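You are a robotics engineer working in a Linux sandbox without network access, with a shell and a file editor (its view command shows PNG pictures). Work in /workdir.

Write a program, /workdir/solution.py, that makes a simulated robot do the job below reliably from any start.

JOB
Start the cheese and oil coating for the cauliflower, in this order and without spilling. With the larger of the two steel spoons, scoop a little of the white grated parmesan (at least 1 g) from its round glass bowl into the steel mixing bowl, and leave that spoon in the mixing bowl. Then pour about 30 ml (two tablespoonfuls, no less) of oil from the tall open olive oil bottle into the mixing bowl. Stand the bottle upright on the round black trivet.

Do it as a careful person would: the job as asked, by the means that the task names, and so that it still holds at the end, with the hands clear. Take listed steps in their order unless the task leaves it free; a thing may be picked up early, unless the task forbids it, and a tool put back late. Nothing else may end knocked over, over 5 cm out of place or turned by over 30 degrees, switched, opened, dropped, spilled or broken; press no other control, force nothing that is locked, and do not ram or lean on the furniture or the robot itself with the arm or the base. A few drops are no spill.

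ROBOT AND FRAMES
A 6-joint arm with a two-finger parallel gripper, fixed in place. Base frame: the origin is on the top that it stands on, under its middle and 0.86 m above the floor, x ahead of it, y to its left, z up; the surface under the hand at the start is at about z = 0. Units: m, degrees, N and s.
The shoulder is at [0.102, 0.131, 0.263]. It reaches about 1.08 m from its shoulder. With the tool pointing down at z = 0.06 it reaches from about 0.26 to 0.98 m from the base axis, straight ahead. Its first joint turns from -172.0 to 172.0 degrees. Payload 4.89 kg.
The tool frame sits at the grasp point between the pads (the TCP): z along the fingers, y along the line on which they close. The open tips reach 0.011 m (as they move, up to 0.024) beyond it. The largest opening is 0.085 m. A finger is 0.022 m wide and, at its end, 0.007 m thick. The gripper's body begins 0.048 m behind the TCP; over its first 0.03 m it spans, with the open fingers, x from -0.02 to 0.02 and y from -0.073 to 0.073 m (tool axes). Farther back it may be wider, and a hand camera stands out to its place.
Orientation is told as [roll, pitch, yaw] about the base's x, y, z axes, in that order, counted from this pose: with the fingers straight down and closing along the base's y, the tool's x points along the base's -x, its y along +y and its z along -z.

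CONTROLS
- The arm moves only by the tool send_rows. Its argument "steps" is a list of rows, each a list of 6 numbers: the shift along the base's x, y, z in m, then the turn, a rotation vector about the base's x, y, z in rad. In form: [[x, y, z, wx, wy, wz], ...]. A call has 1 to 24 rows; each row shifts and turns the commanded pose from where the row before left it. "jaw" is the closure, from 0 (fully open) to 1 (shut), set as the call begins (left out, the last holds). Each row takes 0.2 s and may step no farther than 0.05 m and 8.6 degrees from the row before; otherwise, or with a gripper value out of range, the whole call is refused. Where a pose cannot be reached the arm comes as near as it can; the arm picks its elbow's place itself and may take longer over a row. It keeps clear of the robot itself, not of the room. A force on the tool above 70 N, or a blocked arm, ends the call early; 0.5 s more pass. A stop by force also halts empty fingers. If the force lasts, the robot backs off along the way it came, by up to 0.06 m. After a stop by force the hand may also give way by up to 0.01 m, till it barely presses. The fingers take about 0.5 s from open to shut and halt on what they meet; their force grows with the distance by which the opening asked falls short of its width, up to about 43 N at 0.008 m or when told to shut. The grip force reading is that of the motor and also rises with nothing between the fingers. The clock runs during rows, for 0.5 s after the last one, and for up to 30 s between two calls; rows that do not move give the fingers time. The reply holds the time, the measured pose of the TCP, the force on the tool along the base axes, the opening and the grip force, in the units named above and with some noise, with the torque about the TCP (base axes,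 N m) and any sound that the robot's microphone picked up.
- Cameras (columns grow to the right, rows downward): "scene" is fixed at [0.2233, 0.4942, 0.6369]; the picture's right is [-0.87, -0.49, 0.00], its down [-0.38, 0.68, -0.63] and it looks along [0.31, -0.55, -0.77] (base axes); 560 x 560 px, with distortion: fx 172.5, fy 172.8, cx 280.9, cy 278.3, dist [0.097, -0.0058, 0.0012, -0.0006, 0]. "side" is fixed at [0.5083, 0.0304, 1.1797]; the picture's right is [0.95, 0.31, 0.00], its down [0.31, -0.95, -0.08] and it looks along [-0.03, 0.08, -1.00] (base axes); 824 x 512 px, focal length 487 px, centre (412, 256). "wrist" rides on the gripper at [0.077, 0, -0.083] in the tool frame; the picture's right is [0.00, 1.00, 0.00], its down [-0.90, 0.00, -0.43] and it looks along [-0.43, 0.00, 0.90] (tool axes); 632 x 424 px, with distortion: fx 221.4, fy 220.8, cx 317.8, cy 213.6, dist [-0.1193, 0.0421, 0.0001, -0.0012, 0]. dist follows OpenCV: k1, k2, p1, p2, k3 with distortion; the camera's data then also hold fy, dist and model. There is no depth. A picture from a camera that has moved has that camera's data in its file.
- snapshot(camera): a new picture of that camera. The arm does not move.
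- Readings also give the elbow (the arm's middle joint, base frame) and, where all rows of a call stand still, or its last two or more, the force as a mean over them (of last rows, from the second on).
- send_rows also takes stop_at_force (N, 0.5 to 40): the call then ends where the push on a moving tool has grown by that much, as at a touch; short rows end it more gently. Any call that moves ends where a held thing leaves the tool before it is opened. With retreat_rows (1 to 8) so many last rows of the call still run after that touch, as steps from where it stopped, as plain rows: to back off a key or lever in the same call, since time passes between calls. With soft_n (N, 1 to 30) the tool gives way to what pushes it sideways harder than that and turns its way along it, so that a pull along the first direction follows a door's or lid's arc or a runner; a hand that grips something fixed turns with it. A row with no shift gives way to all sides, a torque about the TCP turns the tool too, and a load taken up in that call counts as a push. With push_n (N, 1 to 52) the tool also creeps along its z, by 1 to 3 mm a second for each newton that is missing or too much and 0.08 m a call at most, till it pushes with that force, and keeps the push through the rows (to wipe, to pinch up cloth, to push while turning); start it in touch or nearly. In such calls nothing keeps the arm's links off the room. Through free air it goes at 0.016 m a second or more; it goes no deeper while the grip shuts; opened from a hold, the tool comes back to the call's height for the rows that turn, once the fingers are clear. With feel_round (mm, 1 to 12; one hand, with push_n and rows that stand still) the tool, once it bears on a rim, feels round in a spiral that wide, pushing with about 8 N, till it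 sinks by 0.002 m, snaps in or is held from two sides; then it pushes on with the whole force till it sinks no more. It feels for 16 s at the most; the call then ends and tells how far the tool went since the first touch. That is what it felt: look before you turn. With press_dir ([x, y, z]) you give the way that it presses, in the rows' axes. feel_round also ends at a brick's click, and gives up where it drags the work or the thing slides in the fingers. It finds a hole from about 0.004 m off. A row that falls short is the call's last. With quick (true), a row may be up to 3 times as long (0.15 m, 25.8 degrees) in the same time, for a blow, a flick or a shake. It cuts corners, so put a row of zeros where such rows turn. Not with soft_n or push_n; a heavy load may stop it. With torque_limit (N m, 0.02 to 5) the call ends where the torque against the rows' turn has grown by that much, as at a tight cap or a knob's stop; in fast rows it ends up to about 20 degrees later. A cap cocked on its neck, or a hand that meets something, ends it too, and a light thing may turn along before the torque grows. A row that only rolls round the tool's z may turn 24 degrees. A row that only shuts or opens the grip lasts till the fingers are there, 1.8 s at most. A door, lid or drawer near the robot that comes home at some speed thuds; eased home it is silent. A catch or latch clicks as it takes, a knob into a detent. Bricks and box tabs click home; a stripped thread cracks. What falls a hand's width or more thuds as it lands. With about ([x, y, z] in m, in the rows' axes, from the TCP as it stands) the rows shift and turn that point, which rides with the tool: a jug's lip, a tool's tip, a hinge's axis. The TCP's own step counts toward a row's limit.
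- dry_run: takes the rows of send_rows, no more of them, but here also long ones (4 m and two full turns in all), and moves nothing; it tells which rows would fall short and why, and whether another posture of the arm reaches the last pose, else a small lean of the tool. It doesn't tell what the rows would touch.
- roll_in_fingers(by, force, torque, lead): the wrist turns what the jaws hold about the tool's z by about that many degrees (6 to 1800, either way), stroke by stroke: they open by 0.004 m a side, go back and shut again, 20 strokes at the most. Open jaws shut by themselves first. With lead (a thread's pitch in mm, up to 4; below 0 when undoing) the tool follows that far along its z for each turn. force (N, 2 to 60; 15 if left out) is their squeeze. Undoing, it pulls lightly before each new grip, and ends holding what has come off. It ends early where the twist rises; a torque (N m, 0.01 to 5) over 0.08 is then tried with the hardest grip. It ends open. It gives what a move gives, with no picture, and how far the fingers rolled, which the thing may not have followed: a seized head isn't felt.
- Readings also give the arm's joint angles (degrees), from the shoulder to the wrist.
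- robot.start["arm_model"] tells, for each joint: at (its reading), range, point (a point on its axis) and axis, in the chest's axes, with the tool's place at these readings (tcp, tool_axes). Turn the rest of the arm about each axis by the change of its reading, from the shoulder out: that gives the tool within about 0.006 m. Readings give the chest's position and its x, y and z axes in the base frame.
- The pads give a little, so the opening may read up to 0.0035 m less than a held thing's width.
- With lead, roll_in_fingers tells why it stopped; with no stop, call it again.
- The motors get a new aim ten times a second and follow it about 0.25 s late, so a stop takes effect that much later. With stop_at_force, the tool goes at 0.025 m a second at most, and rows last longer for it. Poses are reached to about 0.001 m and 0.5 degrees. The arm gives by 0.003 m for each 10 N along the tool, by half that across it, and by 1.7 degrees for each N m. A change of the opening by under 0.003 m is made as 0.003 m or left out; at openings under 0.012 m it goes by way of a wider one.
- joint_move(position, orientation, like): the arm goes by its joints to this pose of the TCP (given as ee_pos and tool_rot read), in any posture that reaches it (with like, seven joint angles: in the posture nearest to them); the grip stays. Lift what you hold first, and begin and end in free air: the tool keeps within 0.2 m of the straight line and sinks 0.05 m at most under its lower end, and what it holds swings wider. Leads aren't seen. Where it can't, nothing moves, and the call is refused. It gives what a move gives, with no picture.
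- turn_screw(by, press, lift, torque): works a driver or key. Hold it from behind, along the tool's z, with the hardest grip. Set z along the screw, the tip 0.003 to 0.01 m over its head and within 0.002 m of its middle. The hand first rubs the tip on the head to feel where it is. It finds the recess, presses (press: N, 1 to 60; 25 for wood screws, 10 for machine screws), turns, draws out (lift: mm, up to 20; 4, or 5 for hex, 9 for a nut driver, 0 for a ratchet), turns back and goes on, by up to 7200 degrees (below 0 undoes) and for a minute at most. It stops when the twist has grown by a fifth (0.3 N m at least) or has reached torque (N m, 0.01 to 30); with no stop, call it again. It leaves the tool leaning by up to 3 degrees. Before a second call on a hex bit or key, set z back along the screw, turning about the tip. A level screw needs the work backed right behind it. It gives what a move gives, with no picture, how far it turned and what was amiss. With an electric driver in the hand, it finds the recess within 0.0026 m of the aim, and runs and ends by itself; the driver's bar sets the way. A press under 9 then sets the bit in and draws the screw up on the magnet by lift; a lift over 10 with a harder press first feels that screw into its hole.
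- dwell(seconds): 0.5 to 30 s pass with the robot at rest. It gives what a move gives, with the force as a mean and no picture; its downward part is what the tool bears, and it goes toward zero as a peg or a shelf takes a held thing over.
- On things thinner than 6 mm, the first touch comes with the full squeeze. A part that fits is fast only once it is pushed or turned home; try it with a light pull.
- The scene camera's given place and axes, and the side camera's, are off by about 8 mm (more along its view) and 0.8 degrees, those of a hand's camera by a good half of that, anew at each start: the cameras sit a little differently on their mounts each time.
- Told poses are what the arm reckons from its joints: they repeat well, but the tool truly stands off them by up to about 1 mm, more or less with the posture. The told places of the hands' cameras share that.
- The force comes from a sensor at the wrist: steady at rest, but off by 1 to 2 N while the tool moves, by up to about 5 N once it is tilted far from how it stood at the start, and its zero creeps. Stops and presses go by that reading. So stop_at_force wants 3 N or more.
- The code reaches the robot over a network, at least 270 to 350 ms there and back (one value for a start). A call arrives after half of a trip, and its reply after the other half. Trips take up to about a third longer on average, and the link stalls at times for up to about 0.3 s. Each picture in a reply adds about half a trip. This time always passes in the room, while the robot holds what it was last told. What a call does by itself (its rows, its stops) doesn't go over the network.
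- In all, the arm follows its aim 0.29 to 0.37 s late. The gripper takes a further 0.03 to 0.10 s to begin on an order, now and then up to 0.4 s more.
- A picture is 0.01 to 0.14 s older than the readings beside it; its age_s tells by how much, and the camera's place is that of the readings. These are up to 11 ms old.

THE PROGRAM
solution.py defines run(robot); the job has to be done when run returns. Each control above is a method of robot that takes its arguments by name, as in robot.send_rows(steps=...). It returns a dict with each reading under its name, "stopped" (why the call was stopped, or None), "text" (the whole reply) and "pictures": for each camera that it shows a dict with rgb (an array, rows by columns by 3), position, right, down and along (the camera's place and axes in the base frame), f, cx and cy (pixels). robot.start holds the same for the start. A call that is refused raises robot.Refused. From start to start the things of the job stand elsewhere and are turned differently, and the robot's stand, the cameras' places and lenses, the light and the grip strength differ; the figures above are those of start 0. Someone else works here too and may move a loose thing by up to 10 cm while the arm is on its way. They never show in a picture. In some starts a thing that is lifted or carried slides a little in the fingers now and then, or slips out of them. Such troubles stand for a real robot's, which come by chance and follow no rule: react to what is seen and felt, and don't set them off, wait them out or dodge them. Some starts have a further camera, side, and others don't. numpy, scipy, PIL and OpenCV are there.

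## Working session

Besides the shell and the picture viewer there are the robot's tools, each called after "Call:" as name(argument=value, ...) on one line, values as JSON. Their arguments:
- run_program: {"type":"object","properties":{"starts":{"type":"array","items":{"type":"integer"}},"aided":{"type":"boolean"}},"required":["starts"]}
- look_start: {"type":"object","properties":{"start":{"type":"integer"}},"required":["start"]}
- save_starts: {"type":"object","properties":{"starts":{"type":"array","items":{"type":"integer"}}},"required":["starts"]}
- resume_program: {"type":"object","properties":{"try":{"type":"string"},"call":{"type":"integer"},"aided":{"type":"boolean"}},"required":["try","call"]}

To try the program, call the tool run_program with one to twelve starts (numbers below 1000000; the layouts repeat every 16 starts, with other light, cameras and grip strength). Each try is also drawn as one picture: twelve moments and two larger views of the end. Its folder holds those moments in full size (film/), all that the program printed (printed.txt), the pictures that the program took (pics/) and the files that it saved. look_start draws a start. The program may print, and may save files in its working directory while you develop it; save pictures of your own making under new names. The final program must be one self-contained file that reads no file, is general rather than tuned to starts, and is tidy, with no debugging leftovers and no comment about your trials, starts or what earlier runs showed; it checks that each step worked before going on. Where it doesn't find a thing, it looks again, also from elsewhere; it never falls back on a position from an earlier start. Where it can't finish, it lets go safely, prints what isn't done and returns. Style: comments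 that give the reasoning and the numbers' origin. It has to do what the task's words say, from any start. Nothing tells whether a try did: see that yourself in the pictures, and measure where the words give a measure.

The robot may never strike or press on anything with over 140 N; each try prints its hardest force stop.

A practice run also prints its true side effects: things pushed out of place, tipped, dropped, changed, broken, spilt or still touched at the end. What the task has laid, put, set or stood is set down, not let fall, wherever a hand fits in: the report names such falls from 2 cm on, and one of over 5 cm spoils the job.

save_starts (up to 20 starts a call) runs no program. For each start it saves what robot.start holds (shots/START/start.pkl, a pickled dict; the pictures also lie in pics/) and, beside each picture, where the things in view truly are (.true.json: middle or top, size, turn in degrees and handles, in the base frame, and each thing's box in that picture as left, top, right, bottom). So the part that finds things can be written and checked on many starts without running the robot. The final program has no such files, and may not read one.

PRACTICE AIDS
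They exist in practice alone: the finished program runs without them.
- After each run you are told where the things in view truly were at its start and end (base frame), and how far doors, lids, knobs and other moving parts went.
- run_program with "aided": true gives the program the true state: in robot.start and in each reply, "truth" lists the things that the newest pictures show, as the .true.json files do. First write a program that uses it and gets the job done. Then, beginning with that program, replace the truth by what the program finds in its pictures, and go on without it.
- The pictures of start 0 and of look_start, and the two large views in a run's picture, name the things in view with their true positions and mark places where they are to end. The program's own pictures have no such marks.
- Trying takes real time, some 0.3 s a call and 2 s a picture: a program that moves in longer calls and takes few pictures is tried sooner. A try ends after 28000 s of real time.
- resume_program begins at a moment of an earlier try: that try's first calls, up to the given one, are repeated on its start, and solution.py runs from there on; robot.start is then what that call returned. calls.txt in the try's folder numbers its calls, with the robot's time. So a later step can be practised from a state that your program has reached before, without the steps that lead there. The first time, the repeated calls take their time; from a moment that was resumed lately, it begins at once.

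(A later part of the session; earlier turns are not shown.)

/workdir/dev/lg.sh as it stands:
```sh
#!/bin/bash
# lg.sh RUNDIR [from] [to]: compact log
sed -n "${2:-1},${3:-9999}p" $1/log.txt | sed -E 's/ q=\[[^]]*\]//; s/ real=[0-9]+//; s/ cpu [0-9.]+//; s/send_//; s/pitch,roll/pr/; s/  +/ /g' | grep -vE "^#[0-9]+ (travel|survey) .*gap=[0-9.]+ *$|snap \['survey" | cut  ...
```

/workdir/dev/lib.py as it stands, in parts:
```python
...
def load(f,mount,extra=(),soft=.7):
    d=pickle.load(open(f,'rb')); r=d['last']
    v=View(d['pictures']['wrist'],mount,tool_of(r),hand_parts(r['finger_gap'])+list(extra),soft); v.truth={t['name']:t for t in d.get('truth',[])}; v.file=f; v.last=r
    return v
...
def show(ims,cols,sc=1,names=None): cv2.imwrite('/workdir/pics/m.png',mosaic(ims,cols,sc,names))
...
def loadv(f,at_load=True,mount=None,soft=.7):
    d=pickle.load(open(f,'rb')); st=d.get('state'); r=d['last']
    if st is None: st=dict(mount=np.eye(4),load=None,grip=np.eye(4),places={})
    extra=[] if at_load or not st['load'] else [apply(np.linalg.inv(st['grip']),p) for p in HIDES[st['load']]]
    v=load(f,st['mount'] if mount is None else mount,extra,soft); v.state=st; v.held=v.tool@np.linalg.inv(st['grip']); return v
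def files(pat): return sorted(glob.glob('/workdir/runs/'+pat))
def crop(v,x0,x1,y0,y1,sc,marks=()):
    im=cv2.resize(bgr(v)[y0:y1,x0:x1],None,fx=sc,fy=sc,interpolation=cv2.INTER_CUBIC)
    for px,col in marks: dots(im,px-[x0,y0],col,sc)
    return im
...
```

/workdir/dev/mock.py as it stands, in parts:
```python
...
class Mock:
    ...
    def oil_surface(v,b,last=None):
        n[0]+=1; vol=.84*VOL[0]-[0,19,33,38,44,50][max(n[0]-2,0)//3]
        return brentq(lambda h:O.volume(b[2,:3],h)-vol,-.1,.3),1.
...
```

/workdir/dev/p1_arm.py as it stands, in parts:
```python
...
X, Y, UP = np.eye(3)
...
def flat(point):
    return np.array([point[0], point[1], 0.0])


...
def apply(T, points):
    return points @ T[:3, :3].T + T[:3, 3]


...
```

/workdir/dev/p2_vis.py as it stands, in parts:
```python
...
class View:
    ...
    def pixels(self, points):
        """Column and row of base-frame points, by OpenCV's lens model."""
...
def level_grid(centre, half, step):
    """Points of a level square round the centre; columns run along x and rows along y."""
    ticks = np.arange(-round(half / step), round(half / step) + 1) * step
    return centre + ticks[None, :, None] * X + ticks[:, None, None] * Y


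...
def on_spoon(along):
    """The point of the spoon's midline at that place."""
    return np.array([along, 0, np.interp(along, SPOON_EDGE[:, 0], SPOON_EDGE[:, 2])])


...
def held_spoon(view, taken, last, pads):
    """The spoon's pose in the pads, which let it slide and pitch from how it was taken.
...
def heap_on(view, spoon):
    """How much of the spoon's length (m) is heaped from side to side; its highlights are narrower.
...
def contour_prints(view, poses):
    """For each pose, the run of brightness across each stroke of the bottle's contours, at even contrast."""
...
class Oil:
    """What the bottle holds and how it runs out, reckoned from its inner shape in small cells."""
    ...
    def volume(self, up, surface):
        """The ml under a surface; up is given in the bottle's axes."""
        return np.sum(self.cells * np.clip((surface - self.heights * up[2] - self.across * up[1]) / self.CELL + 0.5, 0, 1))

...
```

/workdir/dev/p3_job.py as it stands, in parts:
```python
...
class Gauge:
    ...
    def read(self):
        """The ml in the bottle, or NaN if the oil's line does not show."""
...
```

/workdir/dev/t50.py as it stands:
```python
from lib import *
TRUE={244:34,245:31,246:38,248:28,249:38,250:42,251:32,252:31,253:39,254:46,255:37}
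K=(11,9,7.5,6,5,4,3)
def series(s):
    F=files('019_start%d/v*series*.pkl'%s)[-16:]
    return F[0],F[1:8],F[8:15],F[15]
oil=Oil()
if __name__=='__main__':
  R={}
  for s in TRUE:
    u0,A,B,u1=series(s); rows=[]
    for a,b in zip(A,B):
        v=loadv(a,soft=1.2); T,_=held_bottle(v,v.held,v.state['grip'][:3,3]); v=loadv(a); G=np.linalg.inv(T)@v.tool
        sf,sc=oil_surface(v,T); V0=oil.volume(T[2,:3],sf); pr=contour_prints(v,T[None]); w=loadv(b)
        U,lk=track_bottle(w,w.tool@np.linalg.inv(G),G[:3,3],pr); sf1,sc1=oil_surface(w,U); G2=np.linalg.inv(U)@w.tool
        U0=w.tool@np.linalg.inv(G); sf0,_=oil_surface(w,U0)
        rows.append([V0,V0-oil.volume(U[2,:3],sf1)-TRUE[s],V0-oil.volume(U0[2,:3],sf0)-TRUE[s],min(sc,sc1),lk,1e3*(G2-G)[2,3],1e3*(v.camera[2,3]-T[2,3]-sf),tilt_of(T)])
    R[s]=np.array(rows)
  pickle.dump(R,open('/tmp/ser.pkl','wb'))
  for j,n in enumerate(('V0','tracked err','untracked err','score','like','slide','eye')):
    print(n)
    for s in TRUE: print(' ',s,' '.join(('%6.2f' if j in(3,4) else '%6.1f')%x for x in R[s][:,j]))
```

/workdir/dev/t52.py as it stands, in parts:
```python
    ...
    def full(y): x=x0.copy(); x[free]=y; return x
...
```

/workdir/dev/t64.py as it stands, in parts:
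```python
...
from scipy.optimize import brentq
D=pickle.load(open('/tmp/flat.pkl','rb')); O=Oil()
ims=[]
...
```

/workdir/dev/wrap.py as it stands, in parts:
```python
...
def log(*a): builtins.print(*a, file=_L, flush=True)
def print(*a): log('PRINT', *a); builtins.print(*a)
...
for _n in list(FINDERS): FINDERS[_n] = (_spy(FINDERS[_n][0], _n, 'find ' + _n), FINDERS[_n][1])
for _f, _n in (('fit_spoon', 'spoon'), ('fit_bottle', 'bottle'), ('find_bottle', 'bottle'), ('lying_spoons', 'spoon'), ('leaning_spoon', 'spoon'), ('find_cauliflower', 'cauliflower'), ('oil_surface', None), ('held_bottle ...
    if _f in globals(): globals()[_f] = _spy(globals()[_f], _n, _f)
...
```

```bash
cd /workdir/dev; ./lg.sh ../runs/020_start256 | grep -A60 "check_bottle', 'pour_p" | grep -E "track|VOLUME|PORTION|oil_s|fit_rim|held_b" | cut -c1-110 | paste -sd' ' | sed -E 's/ track_bottle/\ntrack/g; s/yaw [^ ]* //g' | cut -c1-200; for s in 260 267; do ./lg.sh ../runs/020_start$s | grep -E "track|VOLUME|PORTION|oil_s" | paste -sd' ' | sed -E 's/ track_bottle/\ntrack/g; s/yaw [^ ]* //g' | tail -n +2| tail -6 | cut -c1-170; done; cat x3.py
```

```text
 held_bottle 0.50 [0.641 0.089 0.132] err=[ 0 0 -2] pr 2,77/77  oil_surface [0.0377 0.8542]  VOLUME 360.5 tilt 76.85 grip [ -2.6 1.8 120.2]  oil_surface [0.0413 0.8423]  VOLUME 357.3 tilt 75.06 grip [
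track 0.96 [0.639 0.088 0.134] err=[ 0 0 -2] pr 1,75/75  oil_surface [0.04 0.8592]  VOLUME 341.7 tilt 74.73 grip [ -2.4 1.8 120.2] 
track 0.99 [0.64 0.088 0.135] err=[ 0 0 -2] pr 2,76/76  oil_surface [0.0381 0.871 ]  VOLUME 345.5 tilt 75.81 grip [ -2.6 1.8 120.4] 
track 0.98 [0.642 0.089 0.135] err=[ 0 1 -2] pr -1,77/77  oil_surface [0.0352 0.858 ]  VOLUME 344.1 tilt 77.03 grip [ -2.6 1.8 120.4]  PORTION measured 15.5 expected 20.0 poured 15.5 clinging 51.2  fi
track 0.99 [0.639 0.088 0.134] err=[ 0 0 -2] pr 2,75/75  oil_surface [0.0418 0.4383]  VOLUME 356.4 tilt 74.81 grip [ -2.4 1.8 120.3] 
track 0.95 [0.639 0.089 0.134] err=[ 0 0 -2] pr 3,76/76  oil_surface [0.0375 0.8278]  VOLUME 341.0 tilt 75.80 grip [ -2. 1.8 120.3] 
track 1.00 [0.64 0.09 0.134] err=[ 0 1 -2] pr 1,77/77  oil_surface [0.0343 0.8691]  VOLUME 332.8 tilt 76.86 grip [ -2.4 1.8 120.2]  PORTION measured 2.1 expected 16.8 poured 17.7 clinging 80.7  fit_ri
track 0.99 [0.639 0.088 0.134] err=[ 0 1 -2] pr 2,75/75  oil_surface [0.0363 0.8494]  VOLUME 313.0 tilt 74.74 grip [ -2.4 1.8 120.1]
track 1.00 [0.619 0.02 0.136] err=[ 0 1 -1] pr 0,75/75  oil_surface [0.041 0.7869]  VOLUME 353.5 tilt 74.96 grip [ -0.3 0.9 123.5] 
track 0.98 [0.62 0.02 0.135] err=[ 0 1 -2] pr -1,76/76  oil_surface [0.0389 0.8439]  VOLUME 353.8 tilt 75.93 grip [ 0.2 0.9 124.1] 
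track 0.96 [0.621 0.022 0.135] err=[ 0 2 -1] pr 0,77/77  oil_surface [0.0379 0.8486]  VOLUME 358.2 tilt 76.63 grip [ 0.3 0.9 124. ]  PORTION measured 10.3 expected 20.0 p
track 0.98 [0.619 0.02 0.136] err=[ 0 0 -1] pr -2,75/75  oil_surface [0.0358 0.2687]  VOLUME nan tilt 74.79 grip [ -0.4 0.9 123.3] 
track 0.98 [0.621 0.022 0.136] err=[ 0 2 -2] pr 0,76/76  oil_surface [0.0356 0.6648]  VOLUME 326.0 tilt 75.85 grip [ 0.2 1. 124.2] 
track 0.95 [0.621 0.022 0.136] err=[ 0 1 -2] pr 0,77/77  oil_surface [0.0339 0.7567]  VOLUME 328.6 tilt 76.78 grip [ 0.4 1. 124. ]  PORTION measured 27.8 expected 20.0 po
track 0.96 [ 0.224 -0.547 0.135] err=[1 1 1] pr 1,-75/75  oil_surface [0.0351 0.5482]  VOLUME 303.4 tilt 74.73 grip [ -1. 0. 119.6] 
track 1.00 [ 0.223 -0.547 0.135] err=[2 0 0] pr 1,-76/76  oil_surface [0.0367 0.7599]  VOLUME 333.0 tilt 75.70 grip [ -1.4 0. 118.9] 
track 1.00 [ 0.221 -0.546 0.135] err=[1 1 0] pr -1,-77/77  oil_surface [0.034 0.8113]  VOLUME 332.9 tilt 76.98 grip [ -0.6 0. 118.8]  PORTION measured 15.5 expected 14.8 
track 0.94 [ 0.223 -0.544 0.135] err=[1 1 0] pr 2,-75/75  oil_surface [0.0375 0.0714]  VOLUME nan tilt 74.88 grip [ -0.1 0. 119. ] 
track 0.98 [ 0.223 -0.547 0.135] err=[2 0 1] pr -0,-76/76  oil_surface [0.0361 0.735 ]  VOLUME 326.4 tilt 75.64 grip [ -1.6 -0.1 118.7] 
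track 1.00 [ 0.221 -0.546 0.135] err=[2 1 0] pr 0,-77/77  oil_surface [0.0341 0.7926]  VOLUME 331.9 tilt 76.87 grip [ -0.8 -0.1 119.1]  PORTION measured 3.1 expected 4.0 
if START >= 241:
    add_cheese = lambda w: None
    _pour, _g2 = pour, gauge_oil
    def pour(w, oil):
        SIZES['real'] = SIZES['mixing bowl']; w.places['real'] = w.places['mixing bowl']; w.places['mixing bowl'] = w.places['trivet']
        w.still_there = lambda n: True
        global come_to_pour
        def come_to_pour(w):
            way = plan_pour(w); w.travel(tilting(w, way, [0])[0]); return way
        try: _pour(w, oil)
        finally:
            w.places['mixing bowl'] = w.places.pop('real'); print('measured', round(oil.poured, 1))
        raise Trouble('done')
    def series(w, way, oil, tilts, prints=None):
        for t, rest in tilts:
            w.arm.go(tilting(w, way, np.linspace(tilt_of(w.held()), t, 6)), speed=0.15, spin=20)
            if rest: w.arm.rest(rest)
            w.look(); log('    SERIES', t, rest)
    def pour_portions(worker, way, oil):
        arm = worker.arm
        series(worker, way, oil, [(0, 0), (45, 0), (62, 0), (72, 0)])
        onset = oil.tilt_for(gauge_oil(worker, oil), 0); log('onset', onset)
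        series(worker, way, oil, [(onset - 6, 0), (onset - 5, 0), (onset - 4, 0), (onset - 3, 0)])
        ready, volume = arm.aim, gauge_oil(worker, oil)
        prints = contour_prints(worker.view_of_load(), worker.held()[None])
        while oil.poured < LEAST:
            still = int(np.clip(round((oil.seconds_for(min(WANTED - oil.poured, 20)) - 0.5) / 0.2), 0, 14))
            ramp = [blend(ready, tilting(worker, way, [oil.tilt_for(volume, oil.HEAD)])[0], share) for share in (0.15, 0.4, 0.7, 0.9, 1)]
            expected = oil.portion_in(0.2 * still + 0.5); oil.poured += expected
            arm.send(ramp + ramp[-1:] * still + ramp[-2::-1] + [ready])
            before, volume = volume, gauge_oil(worker, oil, prints)
            oil.mend(before - volume, expected)
        series(worker, way, oil, [(onset - 4, 0), (onset - 5, 0), (onset - 6, 0), (72, 0), (72, 1), (72, 4), (62, 0), (62, 2), (45, 0), (45, 2), (0, 0), (0, 2), (45, 0), (62, 0), (72, 0)])
else:
    SCOOP = [[(-.015,.035,55),(-.011,.011,54),(.002,.0065,43),(.017,.007,33),(.027,.012,27),(.034,.021,23),(.040,.033,17),(.041,.047,9),(.036,.062,0),DIVE[0]],
             [(-.015,.035,55),(-.013,.012,56),(-.002,.0065,44),(.012,.006,34),(.024,.009,28),(.032,.016,25),(.036,.025,21),(.038,.04,12),(.036,.056,2),(.03,.066,0),DIVE[0]],
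             [(-.015,.035,55),(-.012,.010,55),(-.002,.0045,45),(.012,.0045,38),(.024,.007,33),(.032,.014,28),(.037,.024,22),(.041,.037,13),(.040,.056,0),(.03,.07,-8),DIVE[0]]][START % 3]
    add_oil = lambda w: None
    def scoop(w):
        for trip in range(2):
            azimuth, _ = bring_over(w, 'parmesan', DIVE + SCOOP, lambda a: 0.02 * sum(abs(wrap(a - old, 180)) < 45 for old in FUR)); FUR.append(azimuth)
            w.arm.go(spoon_path(w, 'parmesan', azimuth, DIVE), speed=0.1)
            w.arm.go(spoon_path(w, 'parmesan', azimuth, SCOOP), speed=0.04, spin=13)
            w.look(); log('    YIELD', gauge_spoon(w))
            SIZES['real'] = SIZES['mixing bowl']; w.places['real'] = w.places['mixing bowl']; w.places['mixing bowl'] = standing(w.homes['spoon'][:3, 3] + (0.06 * trip - 0.03) * Y)
            try:
                az = w.choose(range(0, 360, 10), lambda a: spoon_path(w, 'mixing bowl', a, DUMP), without=['mixing bowl'], floor=-1)
                path = spoon_path(w, 'mixing bowl', az, DUMP); w.travel(path[0]); w.look(); gauge_spoon(w)
                w.arm.go(path, speed=0.08, spin=25)
                for _ in range(3):
                    w.look()
                    if gauge_spoon(w) < 0.004: break
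                    w.arm.send([shifted(path[-1], by * UP) for by in (0.02, 0, 0.02, 0, 0.02, 0)])
                w.arm.go(path[::-1]); w.arm.go([shifted(w.arm.aim, 0.07 * Y - 0.03 * UP)]); w.look()
            finally: w.places['mixing bowl'] = w.places.pop('real')
        w.done('cheese into the bowl')
    FUR = []
    def leave_in_bowl(w): pass
```

```bash
cd /workdir/dev; cat > t66.py <<'EOF'
from lib import *
ims=[];nm=[]
for s,idx in (('256',(4,7,8,9,10)),('267',(4,7,8,10,11)),('260',(4,7,8,9,9))):
    fs=files('020_start%s/v*read*'%s)
    for i in idx:
        v=loadv(fs[i]); T=v.held; c=v.pixels(apply(T,np.array([[[-.027,0,.18]]])))[0,0].astype(int); x0=int(np.clip(c[0]-125,0,382)); y0=int(np.clip(c[1]-125,0,174))
        v.rgb=np.clip(v.rgb*1.5,0,255); ims.append(crop(v,x0,x0+250,y0,y0+250,1)); nm.append('%s %d t=%.1f'%(s,i,v.last['time']))
show(ims,5,1,nm)
EOF
python3 t66.py; ./lg.sh ../runs/020_start256 | grep -A60 "check_bottle', 'pour_p" | grep -E "^#.* t=" | cut -c1-40 | paste -sd' '
```

```text
#111 read 3 t=206.0 p=[0.5453, 0.022, 0. #113 read 4 t=208.2 p=[0.5446, 0.0213, 0 #115 read 3 t=210.4 p=[0.545, 0.0218, 0. #117 read 3 t=212.4 p=[0.546, 0.0224, 0. #119 pour_portion 21 t=218.2 p=[0.5456,  #120 read 4 t=219.9 p=[0.5451, 0.021, 0. #122 read 3 t=223.2 p=[0.5449, 0.0211, 0 #124 read 3 t=226.2 p=[0.5462, 0.0216, 0 #126 pour_portion 19 t=232.6 p=[0.5458,  #127 read 3 t=234.2 p=[0.5448, 0.021, 0. #129 read 3 t=237.2 p=[0.5451, 0.021, 0. #131 read 3 t=240.6 p=[0.5451, 0.0219, 0 #133 pour_portion 19 t=246.8 p=[0.546, 0 #134 read 3 t=248.3 p=[0.545, 0.0207, 0.
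```

View /workdir/pics/m.png

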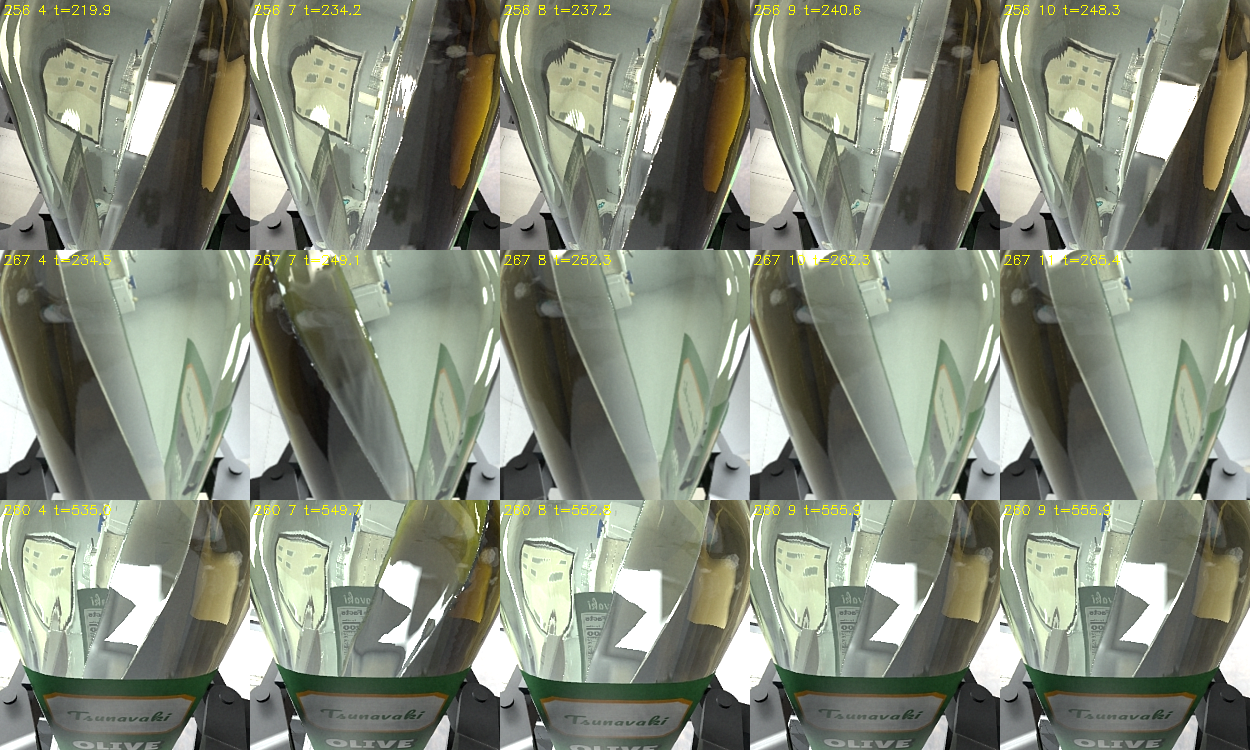

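```bash
cd /workdir/dev; cat > t67.py <<'EOF'
from lib import *
exec(open('t50.py').read().split('if __name__')[0].replace('from lib import *',''))
O=Oil(); D=pickle.load(open('/tmp/flat.pkl','rb'))
for s in TRUE:
    d={n:(f,T) for ss,n,f,T in D if ss==s}; out=[];E=[]
    for k in range(3):
        fa,T=d['A%d'%k]; fb,U=d['B%d'%k]; a,b=loadv(fa),loadv(fb); G=np.linalg.inv(T)@a.tool; U0=b.tool@np.linalg.inv(G)
        sa,_=oil_surface(a,T); va=O.volume(T[2,:3],sa); pr=contour_prints(a,T[None]); lk=lambda P:float((contour_prints(b,P[None])*pr).sum()/(pr**2).sum())
        e=[va-O.volume(P[2,:3],oil_surface(b,P,sa-.004)[0])-TRUE[s] for P in (U,U0)]; E.append(e)
        M=np.linalg.inv(U0)@U; out.append('%+3.0f/%+3.0f lk%.2f/%.2f d%s'%(*e,lk(U),lk(U0),np.round(1e3*(apply(M,G[:3,3])-G[:3,3]),1)[[0,2]]))
    print(s,TRUE[s],'V%.0f'%va,' | '.join(out),np.round(np.median(E,0),1))
EOF
timeout 550 python3 t67.py
```

```text
244 34 V356  +1/ -1 lk0.98/0.88 d[0.1 0.3] |  +1/ -2 lk0.98/0.90 d[0.5 0.1] |  -0/ -3 lk0.97/0.89 d[0.4 0.3] [ 0.5 -1.6]
245 31 V356  +1/ +1 lk0.94/0.82 d[-0.3 -0.3] |  +0/ +0 lk0.97/0.95 d[ 0.1 -0.1] |  -0/ +1 lk0.97/0.96 d[-0.3 -0.1] [0.1 1. ]
246 38 V321  -1/ +3 lk0.98/0.87 d[-0.  -0.3] |  -1/ -2 lk0.99/0.95 d[-0.2  0.3] |  -3/ -2 lk0.98/0.91 d[-0.1  0.1] [-1.3 -1.8]
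248 28 V300  +6/ +6 lk0.98/0.95 d[ 0.5 -0.2] |  +8/ +8 lk0.95/0.78 d[0.2 0.3] |  +0/ +0 lk0.96/0.88 d[-0.2 -0. ] [5.7 6.1]
249 38 V295  -3/ -2 lk0.99/0.97 d[-0.3 -0. ] |  -3/ -2 lk0.99/0.91 d[ 0.1 -0.3] |  -6/ -7 lk0.98/0.93 d[0.2 0.2] [-3.2 -1.9]
250 42 V356  -2/ -3 lk1.00/0.94 d[0.2 0.2] |  +3/ +2 lk0.92/0.65 d[ 0.7 -0.1] |  -1/ -0 lk1.00/0.99 d[ 0.  -0.1] [-0.7 -0.4]
251 32 V353  +1/ +2 lk0.98/0.63 d[-0.1  0.5] |  -0/ +1 lk0.98/0.88 d[0.2 0.3] |  -2/ +1 lk0.91/0.80 d[ 0.  -0.3] [-0.   0.7]
252 31 V381  +5/+17 lk0.69/0.34 d[-0.9 -5.3] |  +1/+10 lk0.59/0.03 d[ 1.2 -5. ] |  +7/+17 lk0.55/0.27 d[ 0.4 -5.3] [ 5.4 16.6]
253 39 V299 -10/-19 lk0.96/0.83 d[0.8 0. ] | -22/-19 lk0.96/0.94 d[ 0.5 -0.1] |  -6/ -3 lk0.97/0.92 d[ 0.1 -0. ] [-10.3 -18.9]
254 46 V345  -2/-13 lk0.80/0.25 d[1.9 0.7] |  -5/-11 lk0.86/0.23 d[ 2.4 -0.1] | -24/-14 lk0.62/0.01 d[ 2.3 -5.9] [ -5.4 -12.9]
255 37 V298  -1/ -2 lk0.97/0.94 d[-0.2 -0.1] |  +5/ +2 lk0.90/0.73 d[-0.5 -0.2] |  -0/ -0 lk0.99/0.97 d[-0.3 -0. ] [-0.  -0.5]
```

```bash
cd /workdir/dev; for s in 258 260; do ./lg.sh ../runs/020_start$s | grep -B5 -A9 "shut to 0" | cut -c1-120 | grep -v snap; echo; done; ./lg.sh ../runs/020_start261 | grep -E "left the tool|GRAMS|spoon_in_space|leaning_sp|grip 2|PRINT|MOVED|CHEESE|grasp_spoon [0-9]" | cut -c1-112 | sed -E 's/F=\[[^]]*\]//' | head -64
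```

```text
 choose 0 room 0.122
 fit_spoon 0.43 [ 0.545 -0.626 0. ] err=[1 0 0] yaw -9/-9.0 pr 0,0/0
#37 grasp_spoon 20 t=78.3 p=[0.5307, -0.6245, 0.0261] F=[0.6, 0.3, 0.0] gap=0.024 
#38 grip 2 t=79.8 p=[0.5307, -0.6245, 0.0261] F=[0.39, 0.45, 0.0] gap=0.0 
PRINT Trying again: the fingers shut to 0 mm, which is not the spoon
#39 still_holds 5 t=81.8 p=[0.5307, -0.6245, 0.0261] F=[0.42, 0.44, -0.01] gap=0.0 
#40 grip 2 t=83.3 p=[0.5307, -0.6245, 0.0261] F=[0.41, 0.42, 0.02] gap=0.024 
#41 add_cheese 11 t=86.5 p=[0.5303, -0.6244, 0.1597] F=[0.3, 0.7, -0.7] gap=0.024 
 lying_spoons 0.92 [ 0.611 -0.687 0. ] err=[-1 0 0] yaw -13/-13.0 pr 0,0/14
 lying_spoons 0.47 [ 0.737 -0.675 0. ] err=[125 12 0] yaw -162/-13.0 pr 0,0/14
 spoon_in_space 0.38 [ 0.611 -0.69 0.001] err=[-1 -1 0] yaw -13/-13.0 pr -0,-15/14

 choose 0 room 0.154
 fit_spoon 0.41 [ 0.585 -0.07 0. ] err=[ 0 -1 0] yaw 130/131.0 pr 0,0/0
#55 grasp_spoon 20 t=125.1 p=[0.5943, -0.0804, 0.0253] F=[0.2, -0.3, 0.6] gap=0.0244 
#56 grip 2 t=126.7 p=[0.5943, -0.0803, 0.0253] F=[0.08, -0.1, 0.41] gap=0.0 
PRINT Trying again: the fingers shut to 0 mm, which is not the spoon
#57 still_holds 5 t=128.7 p=[0.5943, -0.0803, 0.0253] F=[0.1, -0.09, 0.38] gap=0.0 
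#58 grip 2 t=130.3 p=[0.5943, -0.0803, 0.0253] F=[0.09, -0.08, 0.36] gap=0.024 
#59 add_cheese 11 t=133.5 p=[0.5937, -0.0804, 0.1595] F=[-0.2, 0.0, 0.3] gap=0.024 
 lying_spoons 0.92 [ 0.643 -0.003 0. ] err=[-1 -1 0] yaw 120/120.0 pr 0,0/14
 lying_spoons 0.59 [0.663 0.156 0. ] err=[ 19 158 0] yaw -1/120.0 pr 0,0/14
 spoon_in_space 0.40 [ 0.647 -0.002 0.001] err=[ 1 -1 0] yaw 119/120.0 pr -0,-15/14

#22 grip 2 t=44.6 p=[0.1712, -0.4692, 0.4298]  gap=0.0243 
 spoon_in_space 0.38 [ 0.682 -0.073 0. ] err=[-2 -1 0] yaw -80/-80.0 pr 0,0/0
#37 grasp_spoon 20 t=75.8 p=[0.6806, -0.059, 0.0277]  gap=0.0243 
#38 grip 2 t=77.3 p=[0.6806, -0.0589, 0.0277]  gap=0.0087 
#39 pick_spoon 9 t=79.0 p=[0.6802, -0.0589, 0.0799]  gap=0.0 stopped in row 5: the held thing
PRINT Trying again: the held thing slipped out of the fingers
#41 grip 2 t=82.4 p=[0.6806, -0.059, 0.08]  gap=0.0239 
 spoon_in_space 0.43 [ 0.681 -0.072 0. ] err=[-2 -1 0] yaw -80/-80.0 pr -0,15/17
#56 grasp_spoon 20 t=108.2 p=[0.6727, -0.0601, 0.0286]  gap=0.0239 
#57 grip 2 t=109.7 p=[0.6727, -0.0601, 0.0287]  gap=0.0087 
#58 pick_spoon 9 t=112.0 p=[0.672, -0.0601, 0.1181]  gap=0.0 stopped in row 8: the held thing
PRINT Trying again: the held thing slipped out of the fingers
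#60 grip 2 t=115.3 p=[0.672, -0.0601, 0.1178]  gap=0.0239 
 spoon_in_space 0.45 [ 0.671 -0.046 0. ] err=[-2 0 0] yaw -78/-78.0 pr -0,15/17
#75 grasp_spoon 20 t=141.0 p=[0.6626, -0.0331, 0.029]  gap=0.0239 
#76 grip 2 t=142.7 p=[0.6626, -0.033, 0.0291]  gap=0.0087 
 GRAMS 0.00 off 4.8 mm 2.1 deg
 GRAMS 0.00 off 3.8 mm 2.0 deg
 GRAMS 0.00 off 3.7 mm 2.6 deg
#89 scoop 16 t=167.4 p=[0.2247, 0.285, 0.08]  gap=0.0 stopped in row 11: the held thing left t
PRINT Trying again: the held thing slipped out of the fingers
#91 grip 2 t=171.0 p=[0.2246, 0.2851, 0.0799]  gap=0.0239 
 leaning_spoon 0.65 [0.229 0.285 0.032] err=[ 0 0 -1] yaw 120/120.0 pr 17,1/15
 leaning_spoon 0.42 [0.229 0.293 0.036] err=[-2 8 2] yaw 125/120.0 pr 25,0/15
#114 grasp_spoon 20 t=201.3 p=[0.2293, 0.2911, 0.0662]  gap=0.0239 
#115 grip 2 t=203.0 p=[0.2293, 0.2912, 0.0664]  gap=0.008 
 GRAMS 0.21 off 6.0 mm 2.2 deg
 GRAMS 0.73 off 6.2 mm 2.5 deg
 GRAMS 0.83 off 5.3 mm 2.0 deg
 GRAMS 1.57 off 5.8 mm 1.7 deg
 GRAMS 2.37 off 1.0 mm 19.1 deg
 GRAMS 0.55 off 9.1 mm 50.1 deg
 GRAMS 0.00 off 9.7 mm 45.7 deg
 CHEESE 0.55
 GRAMS 0.00 off 9.1 mm 47.7 deg
 !!MOVED parmesan bowl [0.193, 0.34, 0.022] [0.188, 0.34, 0.022]
#152 travel 7 t=269.1 p=[0.2953, 0.3604, 0.1092]  gap=0.0 stopped in row 7: the held thing lef
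PRINT Trying again: the held thing slipped out of the fingers
#154 grip 2 t=272.5 p=[0.2952, 0.3605, 0.1092]  gap=0.0239 
 leaning_spoon 0.31 [0.133 0.382 0.038] err=[-174 180 38] yaw -19/-157.0 pr 22,-1/0
 leaning_spoon 0.23 [0.259 0.319 0.037] err=[-53 120 37] yaw 143/-157.0 pr 15,-0/0
 spoon_in_space 0.32 [0.309 0.199 0.001] err=[-1 0 1] yaw -157/-157.0 pr -1,15/0
#175 grasp_spoon 20 t=312.6 p=[0.3207, 0.2114, 0.0292]  gap=0.0239 
#176 grip 2 t=314.1 p=[0.3208, 0.2114, 0.0294]  gap=0.0087 
 GRAMS 0.00 off 4.2 mm 3.2 deg
 GRAMS 0.00 off 3.7 mm 2.4 deg
 GRAMS 0.00 off 3.3 mm 2.8 deg
 !!MOVED parmesan bowl [0.188, 0.34, 0.022] [0.188, 0.343, 0.022]
PRINT Trying again: the held thing slipped out of the fingers
#193 grip 2 t=343.7 p=[0.2296, 0.2842, 0.0784]  gap=0.0239 
 leaning_spoon 0.62 [0.228 0.263 0.049] err=[ 8 -25 15] yaw 108/108.0 pr 21,0/18
 leaning_spoon 0.54 [0.22 0.289 0.032] err=[ 0 0 -1] yaw 108/108.0 pr 19,-1/18
#207 grasp_spoon 20 t=370.2 p=[0.2215, 0.2845, 0.0628]  gap=0.0239 
#208 grip 2 t=371.7 p=[0.2216, 0.2845, 0.0629]  gap=0.0087 
 GRAMS 0.33 off 1.4 mm 0.2 deg
 GRAMS 0.47 off 1.8 mm 0.2 deg
 GRAMS 0.94 off 1.5 mm 0.5 deg
 GRAMS 2.37 off 1.6 mm 0.6 deg
 GRAMS 1.30 off 2.0 mm 1.0 deg
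 GRAMS 2.37 off 1.3 mm 2.6 deg
 GRAMS 0.00 off 1.4 mm 5.1 deg
 CHEESE 2.92
#235 grip 2 t=423.1 p=[0.3585, -0.086, 0.1016]  gap=0.0239 
 leaning_spoon 0.67 [ 0.367 -0.088 0.053] err=[ 2 -2 1] yaw 56/60.0 pr 46,1/37
```

```bash
cd /workdir/dev; cat > bowlpics.py <<'EOF'
from lib import *
import re
ims=[];nm=[]
for d in files(sys.argv[1]+'_start*'):
    fs=sorted(glob.glob(d+'/v*locate-leave*'))
    if not fs: continue
    v=loadv(fs[-1]); c=flat(v.state['places']['mixing bowl'][:3,3]); g=level_grid(c+.008*UP,.045,.0003)[::-1]
    ims.append(read(v.rgb,v.pixels(g))[:,:,::-1].astype(np.uint8).copy()); nm.append(d.split('start')[-1]+' '+','.join(re.findall(r'CHEESE (\S+)',open(d+'/log.txt').read())))
show(ims,4,1,nm)
EOF
python3 bowlpics.py 020
```

```text
(no output)
```

View /workdir/pics/m.png

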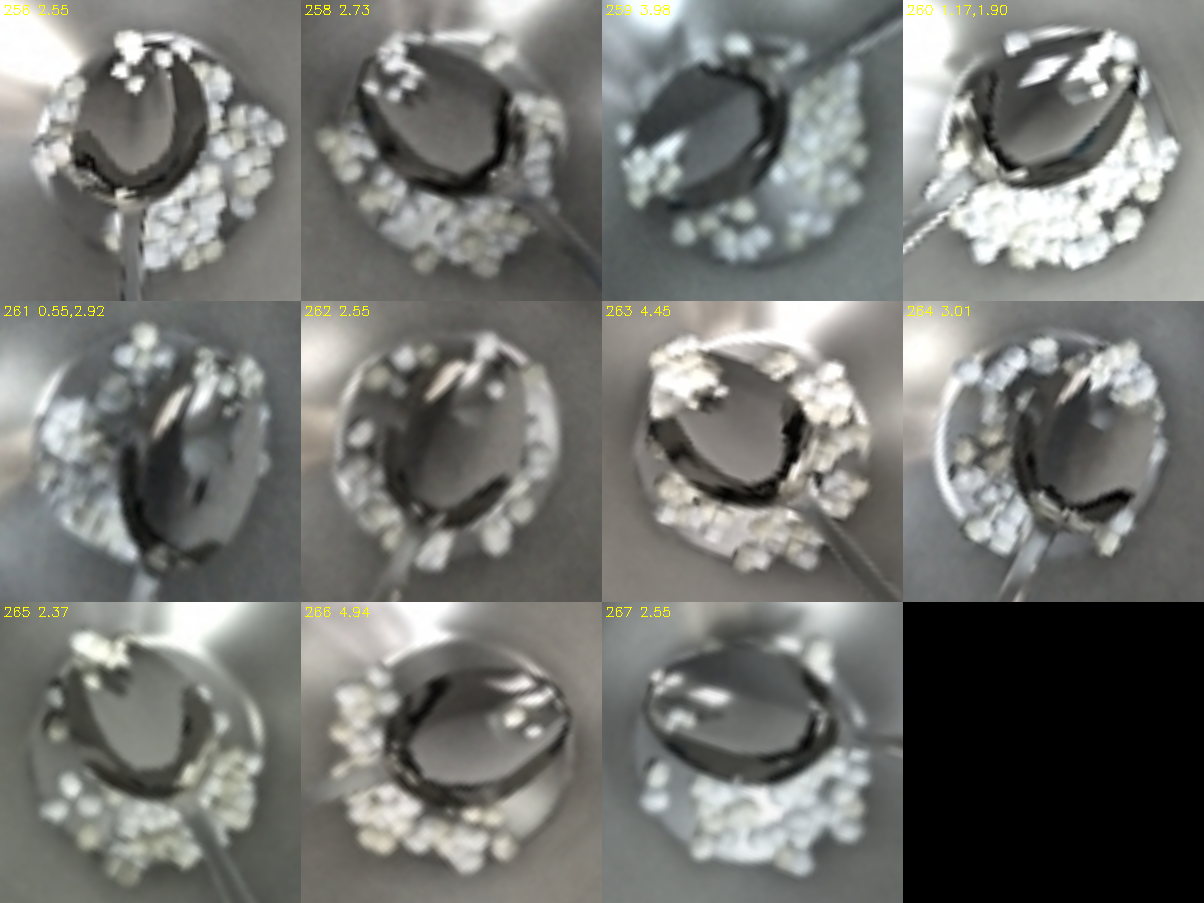

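```bash
cd /workdir/dev; cat > heappics.py <<'EOF'
from lib import *
import re
ims=[];nm=[]
for d in files(sys.argv[1]+'_start*'):
  for f in sorted(glob.glob(d+'/v*bring_over-tip*')):
    v=loadv(f,soft=1.2); T,sc=held_spoon(v,v.held,v.held,on_spoon(-.012))
    g=np.stack(np.meshgrid(np.arange(.025,.105,.00032),np.arange(-.033,.033,.00032),indexing='ij'),-1)
    P=np.concatenate([g,np.full(g.shape[:2]+(1,),.016)],-1)[::-1,::-1]
    ims.append(read(v.rgb,v.pixels(apply(T,P)))[:,:,::-1].astype(np.uint8).copy()); nm.append(d.split('start')[-1]+' %.0f'%(1e3*heap_on(v,T)))
show(ims,6,1,nm)
EOF
python3 heappics.py 020
```

```text
(no output)
```

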